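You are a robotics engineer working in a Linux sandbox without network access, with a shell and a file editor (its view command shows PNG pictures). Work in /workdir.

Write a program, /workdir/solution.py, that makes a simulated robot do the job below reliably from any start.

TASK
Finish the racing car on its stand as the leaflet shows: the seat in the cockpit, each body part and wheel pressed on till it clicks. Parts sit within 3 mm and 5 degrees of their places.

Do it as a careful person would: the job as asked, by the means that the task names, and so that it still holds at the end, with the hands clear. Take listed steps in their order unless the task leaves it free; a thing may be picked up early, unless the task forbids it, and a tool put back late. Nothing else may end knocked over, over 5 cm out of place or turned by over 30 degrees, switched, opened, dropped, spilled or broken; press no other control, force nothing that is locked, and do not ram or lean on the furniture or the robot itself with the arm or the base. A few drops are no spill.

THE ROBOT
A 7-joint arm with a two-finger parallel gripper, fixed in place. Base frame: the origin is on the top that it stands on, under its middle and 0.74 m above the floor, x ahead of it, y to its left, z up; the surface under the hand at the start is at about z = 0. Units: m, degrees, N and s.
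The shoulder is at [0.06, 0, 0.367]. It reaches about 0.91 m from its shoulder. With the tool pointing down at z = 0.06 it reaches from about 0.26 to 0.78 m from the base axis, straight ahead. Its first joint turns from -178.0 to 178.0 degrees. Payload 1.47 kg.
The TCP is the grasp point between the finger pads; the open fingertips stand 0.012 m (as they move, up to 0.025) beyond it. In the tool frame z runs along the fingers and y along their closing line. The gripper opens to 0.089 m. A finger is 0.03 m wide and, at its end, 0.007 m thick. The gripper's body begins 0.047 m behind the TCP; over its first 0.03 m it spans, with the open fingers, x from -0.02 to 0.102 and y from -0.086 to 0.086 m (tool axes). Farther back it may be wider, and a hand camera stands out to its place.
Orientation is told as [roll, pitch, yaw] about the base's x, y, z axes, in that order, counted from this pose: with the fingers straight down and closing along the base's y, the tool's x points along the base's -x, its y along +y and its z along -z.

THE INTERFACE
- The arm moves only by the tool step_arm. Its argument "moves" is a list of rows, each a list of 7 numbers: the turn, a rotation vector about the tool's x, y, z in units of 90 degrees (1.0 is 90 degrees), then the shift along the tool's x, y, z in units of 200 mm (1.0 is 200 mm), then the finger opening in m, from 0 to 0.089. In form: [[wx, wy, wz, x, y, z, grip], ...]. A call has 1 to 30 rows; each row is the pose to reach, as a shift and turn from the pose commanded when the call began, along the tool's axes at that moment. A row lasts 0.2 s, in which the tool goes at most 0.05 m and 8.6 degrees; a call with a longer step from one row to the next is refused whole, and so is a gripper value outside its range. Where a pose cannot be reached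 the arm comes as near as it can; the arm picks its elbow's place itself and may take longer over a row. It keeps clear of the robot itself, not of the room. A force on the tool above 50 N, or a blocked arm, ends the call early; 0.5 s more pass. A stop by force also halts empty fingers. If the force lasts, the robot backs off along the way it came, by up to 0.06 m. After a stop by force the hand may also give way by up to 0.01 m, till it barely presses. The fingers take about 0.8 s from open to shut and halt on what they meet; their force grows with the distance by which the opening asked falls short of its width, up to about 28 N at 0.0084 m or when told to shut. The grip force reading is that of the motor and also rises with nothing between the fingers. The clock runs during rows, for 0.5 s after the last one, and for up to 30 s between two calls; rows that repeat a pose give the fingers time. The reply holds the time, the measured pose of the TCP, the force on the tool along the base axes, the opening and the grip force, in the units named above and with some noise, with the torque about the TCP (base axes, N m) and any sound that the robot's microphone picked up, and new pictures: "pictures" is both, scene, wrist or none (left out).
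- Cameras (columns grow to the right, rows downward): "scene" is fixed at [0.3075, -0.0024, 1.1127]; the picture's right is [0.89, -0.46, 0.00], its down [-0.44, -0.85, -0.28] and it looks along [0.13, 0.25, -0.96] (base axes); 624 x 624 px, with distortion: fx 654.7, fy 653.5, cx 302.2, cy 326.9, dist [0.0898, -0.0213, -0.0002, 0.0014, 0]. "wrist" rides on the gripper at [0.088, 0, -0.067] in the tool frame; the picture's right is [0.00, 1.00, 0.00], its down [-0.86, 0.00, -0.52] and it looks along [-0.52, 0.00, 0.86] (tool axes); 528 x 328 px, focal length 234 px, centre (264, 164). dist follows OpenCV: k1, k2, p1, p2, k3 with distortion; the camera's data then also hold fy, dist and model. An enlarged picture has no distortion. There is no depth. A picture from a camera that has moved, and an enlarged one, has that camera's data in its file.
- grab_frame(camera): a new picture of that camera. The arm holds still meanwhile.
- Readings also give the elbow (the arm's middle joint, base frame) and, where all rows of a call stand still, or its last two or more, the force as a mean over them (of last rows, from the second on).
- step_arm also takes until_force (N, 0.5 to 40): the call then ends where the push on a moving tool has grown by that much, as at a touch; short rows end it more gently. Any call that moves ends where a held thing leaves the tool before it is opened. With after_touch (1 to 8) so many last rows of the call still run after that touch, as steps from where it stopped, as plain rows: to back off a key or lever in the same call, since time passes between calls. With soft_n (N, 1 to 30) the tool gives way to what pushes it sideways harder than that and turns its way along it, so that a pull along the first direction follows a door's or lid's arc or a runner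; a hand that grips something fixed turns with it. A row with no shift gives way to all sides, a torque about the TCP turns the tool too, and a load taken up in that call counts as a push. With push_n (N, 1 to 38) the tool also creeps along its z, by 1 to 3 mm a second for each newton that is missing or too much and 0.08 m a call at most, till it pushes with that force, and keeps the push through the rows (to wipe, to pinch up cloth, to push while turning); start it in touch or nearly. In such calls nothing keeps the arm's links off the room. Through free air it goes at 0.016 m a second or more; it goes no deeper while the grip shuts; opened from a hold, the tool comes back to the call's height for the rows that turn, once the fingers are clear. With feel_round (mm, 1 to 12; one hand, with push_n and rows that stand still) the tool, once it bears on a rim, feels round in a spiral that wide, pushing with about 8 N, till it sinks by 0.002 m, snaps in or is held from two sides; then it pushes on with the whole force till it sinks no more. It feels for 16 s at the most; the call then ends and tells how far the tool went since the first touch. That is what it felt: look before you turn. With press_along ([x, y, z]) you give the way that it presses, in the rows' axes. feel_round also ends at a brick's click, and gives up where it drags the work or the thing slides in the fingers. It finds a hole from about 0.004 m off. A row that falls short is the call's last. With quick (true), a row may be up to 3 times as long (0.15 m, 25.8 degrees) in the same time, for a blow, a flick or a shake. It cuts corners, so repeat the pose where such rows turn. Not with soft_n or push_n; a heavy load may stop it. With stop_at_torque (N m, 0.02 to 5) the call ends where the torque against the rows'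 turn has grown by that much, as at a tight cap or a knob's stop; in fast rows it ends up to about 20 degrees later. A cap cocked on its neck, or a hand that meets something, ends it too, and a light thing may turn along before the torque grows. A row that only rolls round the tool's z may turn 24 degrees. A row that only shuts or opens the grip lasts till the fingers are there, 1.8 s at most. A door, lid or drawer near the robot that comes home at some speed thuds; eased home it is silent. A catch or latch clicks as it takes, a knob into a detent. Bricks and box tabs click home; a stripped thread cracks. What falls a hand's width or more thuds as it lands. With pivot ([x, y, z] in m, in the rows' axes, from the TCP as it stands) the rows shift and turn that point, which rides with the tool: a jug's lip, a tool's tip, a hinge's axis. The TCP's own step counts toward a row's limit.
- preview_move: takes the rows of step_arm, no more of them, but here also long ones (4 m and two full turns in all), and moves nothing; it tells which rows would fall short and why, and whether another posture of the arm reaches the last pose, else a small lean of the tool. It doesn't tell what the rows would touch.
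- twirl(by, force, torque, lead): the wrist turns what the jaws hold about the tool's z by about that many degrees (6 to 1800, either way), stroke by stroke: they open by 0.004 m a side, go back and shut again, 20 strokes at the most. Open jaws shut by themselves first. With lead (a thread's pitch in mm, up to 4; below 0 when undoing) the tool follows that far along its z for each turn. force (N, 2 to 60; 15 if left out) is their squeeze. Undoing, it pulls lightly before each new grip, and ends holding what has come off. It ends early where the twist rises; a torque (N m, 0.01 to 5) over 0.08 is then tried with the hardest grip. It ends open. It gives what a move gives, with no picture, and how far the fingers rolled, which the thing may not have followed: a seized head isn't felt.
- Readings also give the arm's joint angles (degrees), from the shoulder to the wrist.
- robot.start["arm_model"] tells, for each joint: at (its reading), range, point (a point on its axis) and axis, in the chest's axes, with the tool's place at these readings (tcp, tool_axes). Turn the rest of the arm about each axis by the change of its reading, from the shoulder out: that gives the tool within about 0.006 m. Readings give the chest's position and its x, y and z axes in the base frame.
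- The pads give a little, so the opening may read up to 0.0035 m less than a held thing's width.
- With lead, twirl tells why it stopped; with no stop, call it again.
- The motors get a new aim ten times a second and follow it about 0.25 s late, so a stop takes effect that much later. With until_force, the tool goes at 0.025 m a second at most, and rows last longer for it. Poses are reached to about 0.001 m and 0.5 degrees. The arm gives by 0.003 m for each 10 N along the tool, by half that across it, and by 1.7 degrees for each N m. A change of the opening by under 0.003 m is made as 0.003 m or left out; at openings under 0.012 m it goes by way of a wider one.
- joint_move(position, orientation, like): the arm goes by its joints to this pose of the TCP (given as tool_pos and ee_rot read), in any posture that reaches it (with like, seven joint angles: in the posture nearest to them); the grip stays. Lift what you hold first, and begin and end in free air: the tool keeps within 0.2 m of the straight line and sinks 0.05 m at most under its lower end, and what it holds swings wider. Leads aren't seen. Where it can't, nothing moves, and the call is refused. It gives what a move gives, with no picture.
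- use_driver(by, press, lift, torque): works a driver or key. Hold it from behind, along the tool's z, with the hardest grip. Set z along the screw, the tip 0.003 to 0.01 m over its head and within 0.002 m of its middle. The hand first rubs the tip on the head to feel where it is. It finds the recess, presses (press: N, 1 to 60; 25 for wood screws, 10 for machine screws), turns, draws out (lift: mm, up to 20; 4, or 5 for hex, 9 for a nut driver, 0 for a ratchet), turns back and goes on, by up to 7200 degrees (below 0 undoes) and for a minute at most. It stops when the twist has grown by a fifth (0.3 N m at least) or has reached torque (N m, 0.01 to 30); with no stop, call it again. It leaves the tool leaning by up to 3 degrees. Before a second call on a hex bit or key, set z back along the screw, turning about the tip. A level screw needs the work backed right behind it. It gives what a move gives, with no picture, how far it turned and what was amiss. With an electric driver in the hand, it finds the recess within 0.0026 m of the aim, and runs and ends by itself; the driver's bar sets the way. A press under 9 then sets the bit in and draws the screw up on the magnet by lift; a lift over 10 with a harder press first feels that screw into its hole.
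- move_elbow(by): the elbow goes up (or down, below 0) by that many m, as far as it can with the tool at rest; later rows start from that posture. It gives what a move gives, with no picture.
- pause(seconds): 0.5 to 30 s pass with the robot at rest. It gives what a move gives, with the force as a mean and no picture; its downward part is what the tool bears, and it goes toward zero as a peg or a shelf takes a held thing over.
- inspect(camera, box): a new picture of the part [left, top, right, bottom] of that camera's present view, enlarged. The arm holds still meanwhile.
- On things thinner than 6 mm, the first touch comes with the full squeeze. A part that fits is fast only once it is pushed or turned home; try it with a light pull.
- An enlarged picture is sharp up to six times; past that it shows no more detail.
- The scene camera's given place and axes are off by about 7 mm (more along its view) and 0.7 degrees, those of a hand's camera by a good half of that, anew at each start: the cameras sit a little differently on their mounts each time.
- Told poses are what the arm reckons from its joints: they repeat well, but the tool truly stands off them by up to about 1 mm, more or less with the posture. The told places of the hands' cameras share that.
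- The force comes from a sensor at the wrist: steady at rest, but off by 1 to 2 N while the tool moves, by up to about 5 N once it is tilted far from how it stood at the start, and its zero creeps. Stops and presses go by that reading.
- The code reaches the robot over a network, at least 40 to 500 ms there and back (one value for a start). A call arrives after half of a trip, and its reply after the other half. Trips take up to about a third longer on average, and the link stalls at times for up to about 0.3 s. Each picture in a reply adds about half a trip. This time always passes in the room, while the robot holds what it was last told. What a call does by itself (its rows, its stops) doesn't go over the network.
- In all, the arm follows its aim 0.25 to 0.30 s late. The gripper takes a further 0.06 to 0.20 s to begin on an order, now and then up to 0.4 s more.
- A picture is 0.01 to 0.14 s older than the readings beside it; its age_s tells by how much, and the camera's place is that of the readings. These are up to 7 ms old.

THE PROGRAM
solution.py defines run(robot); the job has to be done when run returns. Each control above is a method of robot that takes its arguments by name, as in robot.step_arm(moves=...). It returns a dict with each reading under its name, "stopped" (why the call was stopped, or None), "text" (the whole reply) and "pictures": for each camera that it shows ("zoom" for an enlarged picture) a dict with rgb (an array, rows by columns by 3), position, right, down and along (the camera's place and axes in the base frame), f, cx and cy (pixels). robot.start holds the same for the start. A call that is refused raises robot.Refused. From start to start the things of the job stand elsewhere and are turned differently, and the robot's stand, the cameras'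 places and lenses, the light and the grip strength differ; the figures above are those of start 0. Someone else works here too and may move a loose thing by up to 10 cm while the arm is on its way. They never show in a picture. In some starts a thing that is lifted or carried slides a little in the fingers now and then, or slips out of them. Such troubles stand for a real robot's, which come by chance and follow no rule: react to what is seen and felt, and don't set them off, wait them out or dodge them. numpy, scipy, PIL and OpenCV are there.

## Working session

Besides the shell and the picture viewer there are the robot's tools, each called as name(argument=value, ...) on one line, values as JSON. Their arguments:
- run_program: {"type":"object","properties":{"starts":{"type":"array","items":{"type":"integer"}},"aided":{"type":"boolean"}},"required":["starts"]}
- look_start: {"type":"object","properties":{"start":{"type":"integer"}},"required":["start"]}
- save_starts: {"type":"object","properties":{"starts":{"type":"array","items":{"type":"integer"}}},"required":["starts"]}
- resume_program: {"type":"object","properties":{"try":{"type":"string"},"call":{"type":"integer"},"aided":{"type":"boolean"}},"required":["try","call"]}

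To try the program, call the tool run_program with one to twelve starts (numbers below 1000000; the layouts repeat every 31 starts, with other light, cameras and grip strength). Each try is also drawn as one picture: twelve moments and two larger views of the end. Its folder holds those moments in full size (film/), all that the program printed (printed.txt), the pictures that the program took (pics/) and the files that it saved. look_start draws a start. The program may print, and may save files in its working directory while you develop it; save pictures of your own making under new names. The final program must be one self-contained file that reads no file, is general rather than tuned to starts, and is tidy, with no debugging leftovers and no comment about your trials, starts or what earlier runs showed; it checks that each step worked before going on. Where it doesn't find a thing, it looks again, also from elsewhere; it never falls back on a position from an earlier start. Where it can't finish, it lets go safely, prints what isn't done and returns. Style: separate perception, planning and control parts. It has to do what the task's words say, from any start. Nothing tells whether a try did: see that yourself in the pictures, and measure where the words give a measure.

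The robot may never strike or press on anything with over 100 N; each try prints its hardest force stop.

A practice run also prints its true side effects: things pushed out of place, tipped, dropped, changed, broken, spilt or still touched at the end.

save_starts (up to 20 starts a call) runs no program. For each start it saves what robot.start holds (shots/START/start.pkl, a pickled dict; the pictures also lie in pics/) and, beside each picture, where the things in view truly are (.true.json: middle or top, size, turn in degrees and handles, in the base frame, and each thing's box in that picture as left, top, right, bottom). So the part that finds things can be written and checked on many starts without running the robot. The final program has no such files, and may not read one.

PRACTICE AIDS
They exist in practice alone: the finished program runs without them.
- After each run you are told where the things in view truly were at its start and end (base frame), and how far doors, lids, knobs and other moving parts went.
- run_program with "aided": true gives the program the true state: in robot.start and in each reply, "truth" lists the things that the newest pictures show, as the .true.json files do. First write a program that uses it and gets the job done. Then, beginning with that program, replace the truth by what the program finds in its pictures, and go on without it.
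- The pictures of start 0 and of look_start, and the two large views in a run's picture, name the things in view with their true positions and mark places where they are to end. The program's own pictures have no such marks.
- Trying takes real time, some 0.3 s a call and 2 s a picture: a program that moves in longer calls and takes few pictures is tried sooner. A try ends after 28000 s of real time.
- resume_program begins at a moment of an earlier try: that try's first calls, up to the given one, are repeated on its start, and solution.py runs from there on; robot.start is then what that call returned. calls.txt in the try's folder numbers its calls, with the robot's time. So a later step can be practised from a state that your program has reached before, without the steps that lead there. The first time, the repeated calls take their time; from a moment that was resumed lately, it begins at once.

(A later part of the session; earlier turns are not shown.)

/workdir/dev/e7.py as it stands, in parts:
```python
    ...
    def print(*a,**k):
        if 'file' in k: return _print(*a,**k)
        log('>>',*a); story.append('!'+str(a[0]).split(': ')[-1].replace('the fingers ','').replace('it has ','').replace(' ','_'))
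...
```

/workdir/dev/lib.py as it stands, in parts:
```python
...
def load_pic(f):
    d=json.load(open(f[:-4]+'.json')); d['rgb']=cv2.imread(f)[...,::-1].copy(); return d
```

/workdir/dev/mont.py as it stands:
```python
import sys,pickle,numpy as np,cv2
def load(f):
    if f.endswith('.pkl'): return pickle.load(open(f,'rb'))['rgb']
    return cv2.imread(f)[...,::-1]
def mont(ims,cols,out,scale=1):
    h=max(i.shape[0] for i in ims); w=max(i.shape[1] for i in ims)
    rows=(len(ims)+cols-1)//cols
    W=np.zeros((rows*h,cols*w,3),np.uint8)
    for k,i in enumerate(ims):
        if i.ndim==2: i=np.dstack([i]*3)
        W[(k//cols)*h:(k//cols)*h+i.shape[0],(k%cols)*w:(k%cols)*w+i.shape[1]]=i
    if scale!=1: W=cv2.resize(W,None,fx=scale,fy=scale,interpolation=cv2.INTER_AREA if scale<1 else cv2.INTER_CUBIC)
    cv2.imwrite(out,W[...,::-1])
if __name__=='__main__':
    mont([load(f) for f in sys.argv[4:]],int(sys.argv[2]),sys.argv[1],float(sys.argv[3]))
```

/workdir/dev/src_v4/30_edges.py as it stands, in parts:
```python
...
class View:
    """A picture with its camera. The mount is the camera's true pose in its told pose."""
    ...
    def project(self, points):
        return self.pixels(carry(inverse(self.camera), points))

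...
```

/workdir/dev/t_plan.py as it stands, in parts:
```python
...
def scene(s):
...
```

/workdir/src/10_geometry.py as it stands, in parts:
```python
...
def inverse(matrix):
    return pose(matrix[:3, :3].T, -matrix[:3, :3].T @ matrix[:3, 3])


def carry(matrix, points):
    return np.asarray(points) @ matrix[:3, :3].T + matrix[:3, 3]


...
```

run_program(starts=[2], aided=true)

```text
start 2: the program ran to its end; ended at 897 s after 618 calls; force stops 0; side effects: none; picture: runs/038_start2/film.png
truly, at the start (base frame, m): racing seat middle [0.19, 0.248, 0.018], turned -37.0 degrees; front aerofoil middle [0.468, 0.084, 0.008], turned -136.0 degrees; nose cone middle [0.5, 0.296, 0.009], turned -62.0 degrees; left side pod middle [0.015, 0.461, 0.012], turned 134.0 degrees; right side pod middle [0.347, 0.178, 0.012], turned -66.0 degrees; engine cowl middle [0.462, 0.2, 0.018], turned 85.0 degrees; tail spoiler middle [0.69, 0.33, 0.021], turned 78.0 degrees; yellow-ringed slick tyre middle [0.156, 0.375, 0.024], turned 0.0 degrees; red-ringed slick tyre middle [0.08, 0.375, 0.024], turned 0.0 degrees; yellow-ringed slick tyre middle [0.484, 0.375, 0.024], turned 0.0 degrees; red-ringed slick tyre middle [0.56, 0.375, 0.024], turned 0.0 degrees; car leaflet middle [0.325, 0.563, 0.133], turned 0.0 degrees
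truly, at the end (base frame, m): racing seat middle [0.32, 0.3, 0.056], turned 0.0 degrees; front aerofoil middle [0.469, 0.084, 0.008], turned -137.0 degrees; nose cone middle [0.5, 0.296, 0.009], turned -62.0 degrees; left side pod middle [0.015, 0.461, 0.012], turned 134.0 degrees; right side pod middle [0.232, 0.102, 0.013], turned 90.0 degrees; engine cowl middle [0.462, 0.2, 0.018], turned 85.0 degrees; tail spoiler middle [0.69, 0.33, 0.021], turned 78.0 degrees; yellow-ringed slick tyre middle [0.156, 0.375, 0.024], turned 0.0 degrees; red-ringed slick tyre middle [0.08, 0.375, 0.024], turned 0.0 degrees; yellow-ringed slick tyre middle [0.484, 0.375, 0.024], turned 0.0 degrees; red-ringed slick tyre middle [0.56, 0.375, 0.024], turned 0.0 degrees; car leaflet middle [0.325, 0.563, 0.133], turned 0.0 degrees
seat | 4 >0/44 0 | 1 >1/0 1 >0/33 1 >1/0 !the_arm_was_stopped_on_its_way >1/0 !the_arm_was_stopped_on_its_way >1/0 1 >1/0 1 >0/17 0 | 1 >0/33 !it_slipped_out_of_the_fingers 3 >0/10 0
right side pod | 0 >0/0 0 | 2 >2/0 2 >1/15 1 >0/32 >0/32 !the_arm_was_stopped_on_its_way >0/32 >0/32 !the_arm_was_stopped_on_its_way >0/32 >0/32 !the_arm_was_stopped_on_its_way >0/32 >0/32 !the_arm_was_stopped_on_its_way >0/32 >0/32 !the_arm_was_stopped_on_its_way >0/32 >0/32 !the_arm_was_stopped_on_its_way >0/32 >0/32 !the_arm_was_stopped_on_its_way >0/32 >0/32 !the_arm_was_stopped_on_its_way >0/32 >0/32 !the_arm_was_stopped_on_its_way >0/32 >0/32 !the_arm_was_stopped_on_its_way FAILED
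```

```bash
cd /workdir/dev && grep -E "stance|snap|follow short|preview|close_on|stopped" ../runs/038_start2/log.txt | grep -v FORCE | cut -c1-330 | head -48
```

```text
  close_on (0, 1, -12, 0, 0, 0) 0.0198
  close_on (2, -1, -24, 0, 9, 0) 0.0198
  stance to 0 fall 44 lean 64 side -0.00 x 0.90
   snap 114
   snap 115
   snap 116
  close_on (0, -1, -12, 0, 0, 0) 0.0198
  close_on (4, 1, 12, 9, 0, 0) 0.0357
  stance to 1 fall 0 lean 15 side -0.16 x 0.21
  close_on (4, -1, 12, -9, 0, 0) 0.0357
  stance to 0 fall 33 lean 61 side -0.78 x -0.39
   snap 160
   snap 161
   snap 162
  close_on (3, 1, -12, 0, 0, 0) 0.0317
  stance to 1 fall 0 lean 12 side 0.01 x -0.21
   call 190 step_arm {} stopped in row 2: the arm was blocked (arm near the robot's body) | force: [0.0, 0.3, -0.1] / gripper_width: 0.032 / stops so far: 1
  ! travel the arm was stopped on its way
  ! set_down the arm was stopped on its way
>> seat: the arm was stopped on its way
  stance to 1 fall 0 lean 12 side 0.01 x -0.21
   call 194 step_arm {} stopped in row 2: the arm was blocked (arm near the robot's body) | force: [0.0, 0.1, 0.0] / gripper_width: 0.032 / stops so far: 2
  ! travel the arm was stopped on its way
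  ! set_down the arm was stopped on its way
>> seat: the arm was stopped on its way
  stance to 1 fall 0 lean 12 side 0.01 x -0.21
  close_on (3, -1, -12, 0, 14, 0) 0.0317
  stance to 1 fall 0 lean 20 side 0.00 x -0.34
  close_on (3, -1, -12, 0, 14, 0) 0.0317
  stance to 0 fall 17 lean 61 side -0.02 x 0.87
   preview would fall short: row 22 (row 22: the arm would meet the robot's body; short by 0.008 m and 0.0 degrees; another posture of the arm reaches the last pose)
   preview would fall short: row 21, 22 (row 21: the arm would meet the robot's body; short by 0.013 m and 0.0 degrees; another posture of the arm reaches the last pose)
   snap 207
   snap 208
   snap 209
  close_on (0, -1, -12, 0, 0, 0) 0.0198
  close_on (4, 1, 0, 9, 14, 0) 0.0357
  stance to 0 fall 33 lean 66 side 0.79 x 0.46
   call 323 step_arm {} stopped in row 12: the held thing left the tool | force: [-0.7, 0.3, 0.1] / gripper_width: 0.0221 / heard: thud / stops so far: 2
  close_on (1, 1, -24, -9, -14, 0) 0.0198
  stance to 0 fall 10 lean 59 side 0.02 x 0.85
   snap 271
   snap 272
   snap 273
  close_on (0, 1, 0, 0, 0, 0) 0.0198
  close_on (4, 1, 0, 9, 0, 0) 0.023
  stance to 0 fall 0 lean 9 side -0.15 x -0.01
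  close_on (0, -1, 0, 0, 0, 0) 0.056799999999999996
```

```bash
cd /workdir/dev && grep -E "stance|snap|follow short|preview|close_on|stopped" ../runs/038_start2/log.txt | grep -v FORCE | cut -c1-230 | sed -n 49,66p; grep -n snap ../runs/038_start2/log.txt | tail -6; python3 mont.py ../v/a.png 3 0.7 ../runs/038_start2/o{160,161,162,207,208,209}.jpg
```

```text
  close_on (1, 1, 0, -9, 9, 0) 0.056799999999999996
  stance to 2 fall 0 lean 7 side 0.08 x -0.10
  close_on (1, 1, -12, 0, 9, 0) 0.056799999999999996
  stance to 1 fall 15 lean 57 side 0.02 x 0.84
   snap 326
   snap 327
   snap 328
  close_on (5, -1, 0, -9, 0, 0) 0.023
  stance to 0 fall 32 lean 57 side -0.78 x -0.31
   preview would fall short: row 5 (row 5: the arm would meet the robot's body; short by 0.01 m and 7.0 degrees; another posture of the arm reaches the last pose)
   preview would fall short: row 5 (row 5: the arm would meet the robot's body; short by 0.01 m and 7.0 degrees; another posture of the arm reaches the last pose)
   call 511 step_arm {} stopped in row 2: the arm was blocked (arm near the robot's body) | force: [-0.4, 0.5, -0.3] / gripper_width: 0.023 / stops so far: 3
   preview would fall short: row 5 (row 5: the arm would meet the robot's body; short by 0.01 m and 7.0 degrees; another posture of the arm reaches the last pose)
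  stance to 0 fall 32 lean 57 side -0.78 x -0.31
   call 514 step_arm {} stopped in row 1: the arm was blocked (arm near the robot's body) | force: [-0.1, 0.5, -0.2] / gripper_width: 0.023 / stops so far: 4
  ! travel the arm was stopped on its way
  ! set_down the arm was stopped on its way
>> right side pod: the arm was stopped on its way
482:   snap 271
483:   snap 272
484:   snap 273
618:   snap 326
619:   snap 327
620:   snap 328
```

View /workdir/v/a.png

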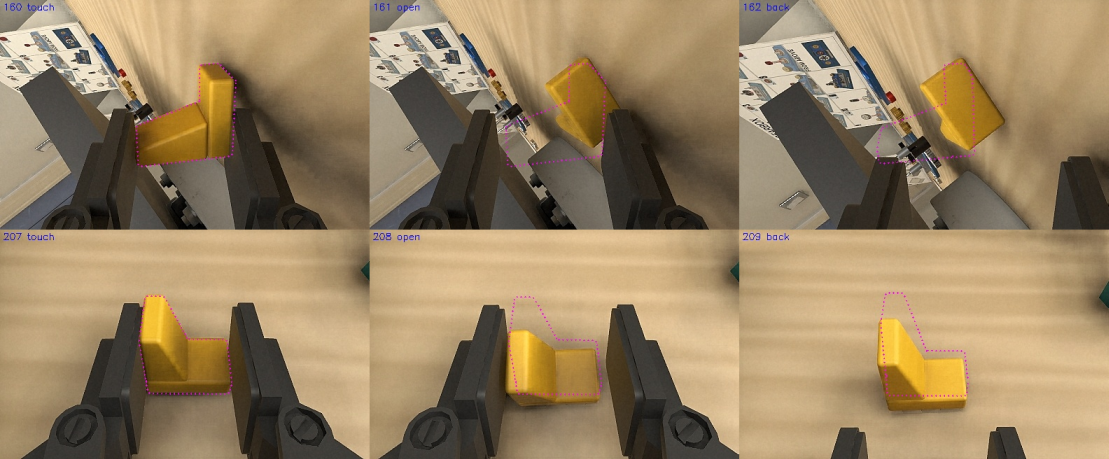

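```bash
cd /workdir/dev && grep -n -B14 -m1 "call 511" ../runs/038_start2/log.txt | grep -E "travel|elbow|swing|preview|stance" | cut -c1-150; grep -n -B8 -m1 "call 190" ../runs/038_start2/log.txt | grep -E "travel|elbow|swing|preview|stance" | cut -c1-150; cat > t_zone.py <<'P'
from t_plan import *
ims=[]; pts=[]
for s in range(31):
    car,leaf,loose=scene(s); pts+=[carry(inverse(car.pose),p) for b in loose for p in b.points]
    if s in (0,2,13,14,20,27):
        d=load_pic(f'../shots/{s}/pics/000_scene.png'); v=View(d); im=d['rgb']
        ring=carry(car.pose,[(-.3,-.3,0),(.33,-.3,0),(.33,.06,0),(-.3,.06,0)]); cv2.polylines(im,[v.project(ring).astype(np.int32)],True,(255,0,255),1); ims.append(im)
p=np.concatenate(pts); print(p.min(0),p.max(0)); mont(ims,3,'../v/a.png',0.7)
P
python3 t_zone.py
```

```text
643-  elbow [-108.0, 18.0, 143.0, 174.0, -39.0, 33.0, 72.0] [0. 0. 0. 0. 0. 0.] t: 783.5
644-  travel -> [ 37.82   0.2    0.11 216.41  -9.41   6.94] j [-108.0, 18.0, 143.0, 174.0, -39.0, 33.0, 72.0] call 496
653-  stance to 0 fall 32 lean 57 side -0.78 x -0.31
654-   preview would fall short: row 5 (row 5: the arm would meet the robot's body; short by 0.01 m and 7.0 degrees; another posture of the arm reache
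655-  elbow [-108.0, -6.0, 141.0, 174.0, -39.0, 10.0, 71.0] [0. 0. 0. 0. 0. 0.] t: 798.0
656-   preview would fall short: row 5 (row 5: the arm would meet the robot's body; short by 0.01 m and 7.0 degrees; another posture of the arm reache
284-  stance to 1 fall 0 lean 12 side 0.01 x -0.21
[-0.391 -0.37   0.   ] [0.406 0.276 0.043]
```

View /workdir/v/a.png

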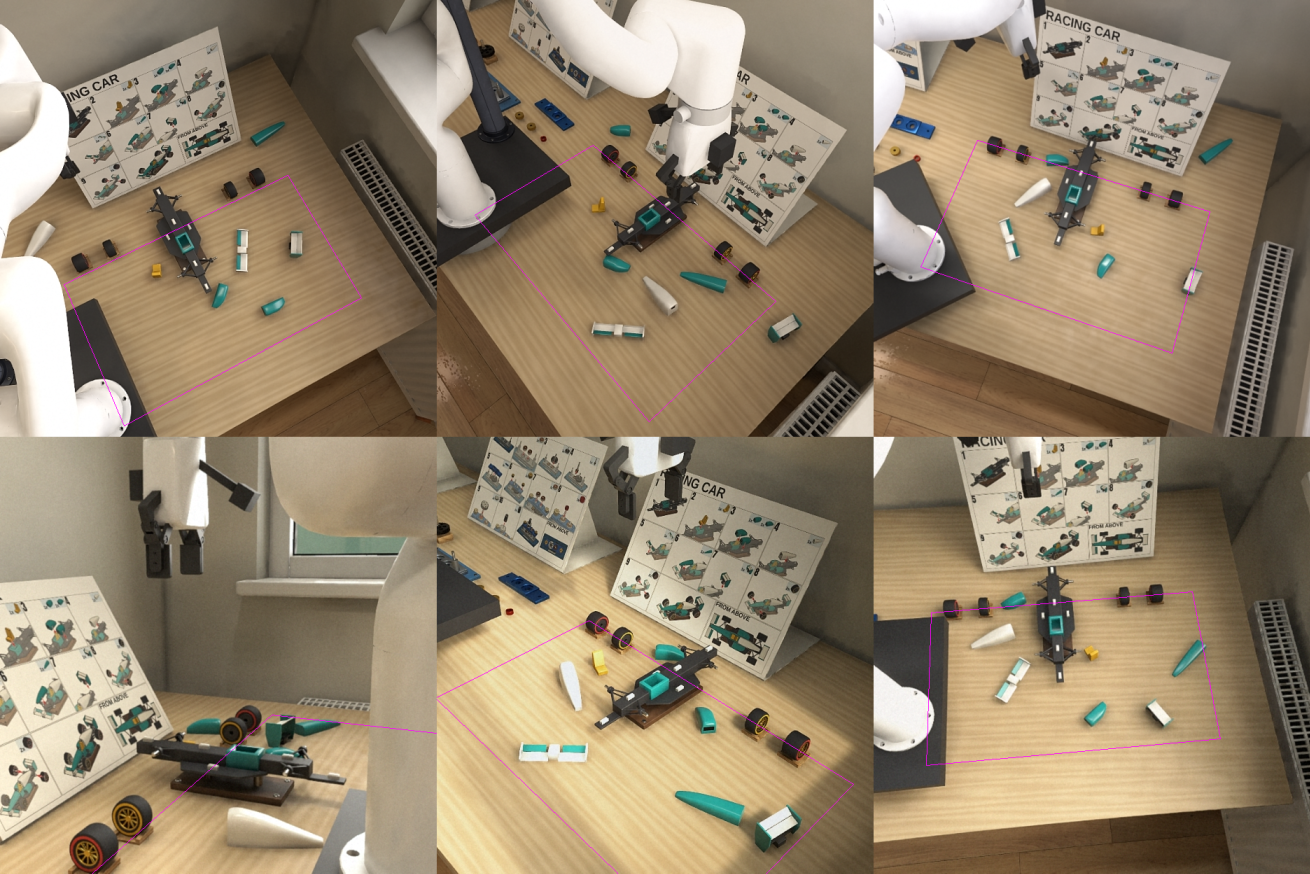

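```bash
cd /workdir; ls; wc -l src/*; cat src/55_grips*
```

```text
dev
pics
runs
shots
solution.py
src
start0
v
   180 src/10_geometry.py
   200 src/20_shapes.py
   199 src/30_edges.py
   230 src/40_search.py
   203 src/45_lookout.py
   149 src/50_routes.py
   292 src/55_grips.py
   126 src/60_arm.py
   441 src/70_job.py
  2020 total


# ======================================================================
# Planning: the leaflet's steps, and how to take hold of each part
# ======================================================================

# Where a part belongs on the car; from there, the shifts to where the push begins, away from its neighbours, and
# to where the hand looks.
Place = namedtuple("Place", "title part pose entry aside hover")


def place(title, part, position, entry, aside=(0, 0, 0), angle=0):
    position, entry, aside = np.array([position, entry, aside]) * MM
    hover = entry * (1 + 5 * MM / np.linalg.norm(entry)) + aside
    return Place(title, part, shift(position) @ turn(EZ, angle), entry, aside, hover)


STEPS = [
    place("seat", "seat", (0, -15.6, 38.0), (0, 0, 20.5)),
    place("right side pod", "right pod", (28.8, 17.6, 34.2), (0, 0, 9), aside=(4, 0, 0)),
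    place("left side pod", "left pod", (-28.8, 17.6, 34.2), (0, 0, 9), aside=(-4, 0, 0)),
    place("engine cowl", "cowl", (0, 56.8, 50.1), (0, 0, 9), aside=(0, 3, 0)),
    place("front aerofoil", "aerofoil", (0, -131.8, 33.5), (0, 0, 9)),
    place("nose cone", "nose", (0, -89.7, 50.1), (0, 0, 9), aside=(0, -3, 0)),
    place("tail spoiler", "spoiler", (0, 126.9, 50.2), (0, 0, 9)),
    place("right front wheel", "front wheel", (50.7, FRONT_AXLE, AXLE_HEIGHT), (15, 0, 0)),
    place("left front wheel", "front wheel", (-50.7, FRONT_AXLE, AXLE_HEIGHT), (-15, 0, 0), angle=180),
    place("right rear wheel", "rear wheel", (49.9, REAR_AXLE, AXLE_HEIGHT), (15, 0, 0)),
    place("left rear wheel", "rear wheel", (-49.9, REAR_AXLE, AXLE_HEIGHT), (-15, 0, 0), angle=180),
]
# The seat goes in tipped, is righted about this point on its leading edge, and then has to sink so far at the least.
SEAT_CORNER, SEAT_TIP, SEAT_SINKS = np.array([9.9, -15.85, 2]) * MM, np.radians([6.0, 10.0, 0.0]), 13.5 * MM

# The fingertips close along the axis, at the point or up to the bite beyond it, and stay over the floor (all in
# mm). Only a firm pinch serves to press the part on; the others fetch it to where a firm one can be had.
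Pinch = namedtuple("Pinch", "point axis width bite floor slides firm")


def firm(point, axis, width, bite, floor=1.5, slides=(0,)):
    return Pinch(point, axis, width, bite, floor, slides, True)


def light(point, axis, width, bite):
    return Pinch(point, axis, width, bite, 1.5, (0, -9, 9, -14, 14), False)


def from_either_side(point, axis, width, bite):
    return [light(spot, axis, width, bite) for spot in [point] + mirrored([point])]


def pod_pinches(side):
    return [firm((6 * side, 0, 6), EY, 56.8, 2), light((-5 * side, 0, 6), EY, 56.8, 4),
            light((0, -8, 13), EX, 25.4, 9), light((0, -24, 13), EX, 25.4, 9), light((-2 * side, 16, 10), EX, 23, 8),
            light((0, -14, 11.5), EZ, 23, 8)]


DIAMETERS = [turn(EX, spin)[:3, 1] for spin in range(0, 180, 30)]
WHEEL_PINCHES = ([firm((3.5, 0, 0), axis, 41.8, 8, slides=(0, -3, 3, -9, 9)) for axis in DIAMETERS]
                 + [light((-7, 0, 0), axis, 41.8, 10) for axis in DIAMETERS[::2]])
PINCHES = {
    "seat": [firm((0, 10, 29.5), EX, 19.8, 7, floor=22.5, slides=(0, -6, 6)),
             light((0, 9, 24), EX, 19.8, 12), light((0, 5, 10), EX, 19.8, 7), light((0, 0, 5), EY, 31.7, 6),
             light((0, 12, 17.85), EZ, 35.7, 6)],
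    "right pod": pod_pinches(1),
    "left pod": pod_pinches(-1),
    "cowl": [firm((0, -20, 19), EX, 29.3, 10, floor=6), light((0, -40, 20), EX, 29.3, 12),
             light((0, 5, 14), EX, 27.5, 10), light((0, 30, 9), EX, 22.5, 7),
             *from_either_side((9, -36, 17.6), EZ, 35.2, 4), *from_either_side((7, -10, 16), EZ, 32.5, 4)],
    "aerofoil": [firm((0, 1.35, 8.5), EY, 22.9, 4, floor=4.5), light((0, 1.35, 9.5), EY, 22.9, 5),
                 *from_either_side((51, 0, 5), EY, 28.6, 3.5), light((0, -5, 6.5), EZ, 13, 3)],
    "nose": [firm((0, 14, 9), EX, 25.2, 7), light((0, 10, 11.5), EX, 25, 9), light((0, 38, 10), EX, 27, 8),
             light((0, -14, 9), EX, 22, 7), light((0, -34, 6), EX, 19, 4),
             *from_either_side((8, 28, 8.8), EZ, 17.7, 4), *from_either_side((6, -5, 8), EZ, 16.4, 4)],
    "spoiler": [firm((0, 0, 25), EX, 56.5, 11), light((0, 0, 31), EX, 56.5, 16), light((0, 0, 18), EX, 56.5, 10),
                *from_either_side((27, 0, 30), EY, 26.7, 10), *from_either_side((27, 3, 20.3), EZ, 40.6, 10)],
    "front wheel": WHEEL_PINCHES,
    "rear wheel": WHEEL_PINCHES,
}
TILTS, LEANS, SKEWS = (0, -12, 12, -24, 24, -36, 36, -48, 48), (0, -9, 9, -18, 18, -27, 27), (-20, 20, -40, 40)
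PAD_HALF_WIDTH, FINGER_THICKNESS = 16 * MM, 7 * MM
APPROACH, LIFT, CLEAR, RELEASE = 0.085, 0.09, 1.2 * MM, 6 * MM
DETOUR = 12.0

# The fingers have to straddle the span. Where they are set askew, the part swivels into line as they shut.
Grip = namedtuple("Grip", "cost kind key tool span width swivel firm")
Pick = namedtuple("Pick", "grip opening draw")
# How a held part is put down: the tool's pose, how the part then lies, and by how many degrees it has to fall for that.
Stance = namedtuple("Stance", "cost tool rest fall")


def inward_at(where, car):
    return car[:3, :3] @ -where.entry / np.linalg.norm(where.entry)


def grips_on(part, skews):
    """Ways to close the fingers on a part as it lies, the best first."""
    grips, wheel, upright = [], is_wheel(part), is_upright(part) and lies_flat(part)
    for (number, pinch), skew in itertools.product(enumerate(PINCHES[part.name]), skews):
        point = carry(part.pose, np.array(pinch.point) * MM)
        swivel = shift(point) @ turn(EZ, skew) @ shift(-point)
        axis, width = (swivel @ part.pose)[:3, :3] @ pinch.axis, pinch.width * MM
        straddle = (width + 2 * PAD_HALF_WIDTH * abs(swivel[0, 1])) / swivel[0, 0]
        if abs(axis[2]) > 0.55 or (pinch.firm and not (upright or wheel)) or (skew and (pinch.firm or straddle > 0.06)):
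            continue
        for side, tilt, lean in itertools.product((1, -1), TILTS, LEANS):
            across = np.cross(EZ, side * axis) / np.linalg.norm(axis[:2])
            frame = pose(np.column_stack([across, side * axis, np.cross(across, side * axis)]), point)
            frame = frame @ turn(EX, lean) @ turn(EY, tilt)
            droop = PAD_HALF_WIDTH * abs(frame[2, 0]) + (straddle / 2 + 4 * MM + FINGER_THICKNESS) * abs(frame[2, 1])
            for slide in pinch.slides:
                height = frame[2, 3] + slide * MM * frame[2, 0] - droop - pinch.floor * MM
                bite = min(pinch.bite * MM, height / -frame[2, 2])
                if bite >= 0:
                    cost = ((not pinch.firm) + 0.6 * (tilt / 12) ** 2 + (0.3 if wheel and upright else 2) * (lean / 9) ** 2
                            + (slide / 9) ** 2 + (skew / 20) ** 2 + 2 * (1 - bite / (pinch.bite * MM)))
                    grips.append(Grip(cost, (part.name, number, side), (part.name, *part.middle.round(2), number, side, tilt, lean, slide, skew),
                                      frame @ shift(slide * MM, 0, bite - fingertip(width)), straddle, width, swivel,
                                      pinch.firm and (wheel or lean == 0)))
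    return sorted(grips, key=lambda grip: grip.cost)


def in_hand(part, tool):
    """The part as a body in the tool's axes."""
    load = part.at(inverse(tool) @ part.pose)
    return spun_towards(load, -EZ) if is_wheel(part) else load


def squared(load):
    """A held part with flat sides, turned so that these lie flush with the pads."""
    side = load.pose[:3, 0]
    return load.at(shift(load.middle) @ turn_onto(side, np.sign(side[1]) * EY) @ shift(-load.middle) @ load.pose)


def retreat_from(tool):
    """The shift that takes the open hand off a part on the table; a leaning hand goes level, lest it tip the part back."""
    back = -tool[:3, 2]
    return 0.05 * (back if back[2] > 0.87 else unit(back * [1, 1, 0]))


def awkwardness(part):
    """A cost for the turning that a part needs till it stands upright."""
    return 0.0 if is_upright(part) else 8 + tipped(part) / 4


def stances(load, width, spare=0.0):
    """Ways to put a held part down, the best first: flat on one of its sides, or on an edge from which it falls there."""
    (downs, ends, falls), rests = tumbles(load.name), resting(load.name)
    seen = downs @ load.pose[:3, :3].T
    table = (np.concatenate(load.points) @ seen.T).max(0)
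    lows = np.array([table - (points @ seen.T).max(0) for points in hand(np.eye(4), width + RELEASE).points])
    leans = np.degrees(np.arccos(seen[:, 2].clip(-1, 1)))
    costs = np.array([awkwardness(rest) for rest in rests])[ends]
    costs += falls / 8 + (falls > 0) + 0.15 * (leans / 12) ** 2 + 4 * np.abs(seen[:, 1])
    groups = [np.flatnonzero(high_enough(lows - spare * (leans > 30)) & (ends == end) & (leans < most))
              for end in range(len(rests)) for most in (50, 65, 78, 88)]
    found = []
    for best in {group[costs[group].argmin()] for group in groups if len(group)}:
        rest = rests[ends[best]]
        poised = on_table(rest.at(rest.pose @ turn_onto(downs[best], downs[ends[best]])))
        found.append(Stance(costs[best], poised.pose @ inverse(load.pose), rest, falls[best]))
    return sorted(found, key=lambda stance: stance.cost)


class Planner:
    """Chooses grips and spots that the arm reaches and where nothing is in the way."""

    def __init__(self, start):
        self.joints = Joints(start)
        self.failed, self.tried = set(), Counter()

    def strain(self, *tools):
        """A cost for tool poses that are awkward for the arm; infinite for those out of its reach."""
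        cost = 0.0
        for tool in tools:
            angles = self.joints.solve(tool)
            if angles is None:
                return math.inf
            cost = max(cost, (abs(angles[6]) - 125) / 20, (45 - angles[3]) / 10, (abs(angles[4]) - 40) / 20,
                       (8 - angles[5]) / 4)
        return cost

    def mounting_cost(self, load, width, where, car, obstacles):
        """What it costs to bring a part, held so, to its place and to let go there; infinite if that can't be done."""
        home = car.pose @ where.pose @ inverse(load.pose)
        if home[2, 2] > -0.6 or not over_table(home, width + RELEASE):
            return math.inf
        hover = shift(car.pose[:3, :3] @ where.hover) @ home
        poses = [home, hover] + [shift(0, 0, rise) @ tool for tool in (home, hover) for rise in (0.02, 0.05)]
        gap = room(poses, width + RELEASE, None, [car] + obstacles, 3 * MM)
        return self.strain(home, shift(0, 0, LIFT) @ hover) + (3 * MM - gap) / MM if gap > 0.5 * MM else math.inf

    def onward_cost(self, part, grip, where, car, obstacles):
        """What it costs to go on from a grip: to the car, or else by way of the table."""
        load = in_hand(part, grip.tool)
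        cost = self.mounting_cost(load, grip.width, where, car, obstacles) if grip.firm else math.inf
        if cost < DETOUR:
            return cost
        if is_upright(part):
            return DETOUR
        return DETOUR + min([stance.cost for stance in stances(load, grip.width, 2 * MM)], default=math.inf)

    def way_out(self, part, grip, obstacles):
        """The level shift after which the gripped part can go straight up; None if there is none."""
        column = Body(part.name, [Solid(solid.stuff, np.r_[points, points + LIFT * EZ] / MM)
                                  for solid, points in zip(part.solids, part.points)])
        wanted = min(CLEAR, part.gap(obstacles, 3 * CLEAR) - (0.3 if lies_flat(part) else 2) * MM)
        load, ways = part.at(inverse(grip.tool) @ part.pose), [turn(EZ, angle)[:3, 0] for angle in range(0, 360, 20)]

        def goes_up(draw, spare):
            rises = [shift(draw + rise * EZ) @ grip.tool for rise in (0.015, 0.03, 0.05, 0.07, LIFT)]
            return (column.at(shift(draw)).gap(obstacles, spare) >= spare
                    and room(rises, grip.width, None, obstacles, CLEAR) >= CLEAR and self.strain(rises[0]) < math.inf)

        if goes_up(np.zeros(3), wanted):
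            return np.zeros(3)
        for length in np.arange(0.005, 0.1, 0.005):
            ways = [way for way in ways if room([shift(way * length + 2 * MM * EZ) @ grip.tool], grip.width, load,
                                                obstacles, wanted) >= wanted]
            for way in ways:
                if goes_up(way * length, 4 * MM):
                    return way * length + 2 * MM * EZ
        return None

    def clear_rise(self, tool, load, opening, obstacles):
        """How far a gripped part has to go up till it and the hand have room to be carried off."""
        rises = np.arange(WHEEL_LIFT, LIFT, 0.01)
        return next((rise for rise in rises if room([shift(0, 0, rise) @ tool], opening, load, obstacles, 0.014) >= 0.014), LIFT)

    def entry_for(self, part, grip, obstacles):
        """The opening with which the hand gets to a grip and what that costs; None if it doesn't."""
        poses = [grip.tool @ shift(0, 0, -back) for back in (0, 0.02, 0.04, 0.06, APPROACH)]
        for penalty, spare in ((0, 14 * MM), (0.5, 10 * MM), (1.5, 6.5 * MM)):
            opening = grip.span + spare
            gap = room(poses, opening, None, obstacles, 4 * MM)
            if gap > CLEAR and over_table(grip.tool, opening) and room(poses[:2], opening, None, [part], 0.5 * MM) >= 0.5 * MM:
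                return opening, penalty + (4 * MM - gap) / MM
        return None

    def best_of(self, grips, part, where, car, obstacles, present=None, detour=math.inf):
        """The cheapest of these ways to take a part for its place, or None. One near the present pose is preferred."""
        best, best_cost, things = None, math.inf, [car] + obstacles
        for grip in grips:
            cost = grip.cost + 2 * self.tried[grip.kind] + (present is not None and apart(present, grip.tool)[1] > 10)
            if cost + (0 if grip.firm else DETOUR) >= best_cost or grip.key in self.failed:
                continue
            entry = self.entry_for(part, grip, things)
            if entry is None:
                continue
            cost += entry[1] + self.strain(grip.tool, grip.tool @ shift(0, 0, -APPROACH))
            gripped = part.at(grip.swivel @ part.pose)
            onward = self.onward_cost(gripped, grip, where, car, obstacles) if cost < best_cost else math.inf
            if cost + onward < best_cost and onward < detour and gripped.gap(things, 0) >= part.gap(things, 0):
                draw = self.way_out(gripped, grip, things)
                if draw is not None:
                    best, best_cost = Pick(grip, entry[0], draw), cost + onward
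        return best

    def pick(self, part, where, car, obstacles, present=None):
        """The best way to take a part for its place, with the fingers askew only if nothing else will do; or None."""
        return (self.best_of(grips_on(part, [0]), part, where, car, obstacles, present)
                or self.best_of(grips_on(part, SKEWS), part, where, car, obstacles, present))

    def leads_on(self, part, where, car, obstacles):
        """Whether a part that lay so could be taken: straight to the car if it is upright, else to a better stance."""
        grips = [grip for grip in grips_on(part, [0]) if grip.firm or not is_upright(part)]
        return self.best_of(grips, part, where, car, obstacles, detour=DETOUR + awkwardness(part)) is not None

    def first_to_take(self, part, where, car, obstacles):
        """The part itself, or else a loose neighbour without which it could be taken."""
        near = [other for other in obstacles if other.name in SHAPES and part.gap([other], 0.05) < 0.05]
        if near and not self.pick(part, where, car, obstacles):
            for other in sorted(near, key=lambda other: part.gap([other], 0.05)):
                if self.pick(part, where, car, [body for body in obstacles if body is not other]):
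                    return other
        return part

    def spare_spots(self, load, width, where, car, obstacles, near):
        """Stances for a held part on free table before the car from which it can be taken on, each unlike those before."""
        spots = [carry(car.pose, [x, y, 0]) * [1, 1, 0] for x in np.arange(-0.24, 0.25, 0.03) for y in np.arange(-0.24, 0.01, 0.03)]
        spots.sort(key=lambda spot: math.dist(spot, near) + 2 * abs(math.dist(spot[:2], SHOULDER[:2]) - 0.45))
        things, offered = [car] + obstacles, []
        for stance, (spare, ease) in itertools.product(stances(load, width), ((0.04, 1), (0.015, 3))):
            spare += 0.04 * (stance.fall > 10)
            for spot, angle in itertools.product(spots, (0, 180, 90, -90, 45, -45, 135, -135)):
                there = shift(spot) @ turn(EZ, heading(car.pose @ where.pose) + angle)
                tool, rest = there @ stance.tool, stance.rest.at(there @ stance.rest.pose)
                poses = [tool, shift(retreat_from(tool)) @ tool]
                if (not any(agree(tool, other, 0.2, 30) for other in offered)
                        and rest.gap(things, spare) >= spare and room(poses, width + RELEASE, None, things, 0.01) >= 0.01
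                        and self.strain(*poses) < ease and self.leads_on(rest, where, car, obstacles)):
                    offered.append(tool)
                    yield stance._replace(tool=tool, rest=rest)
```

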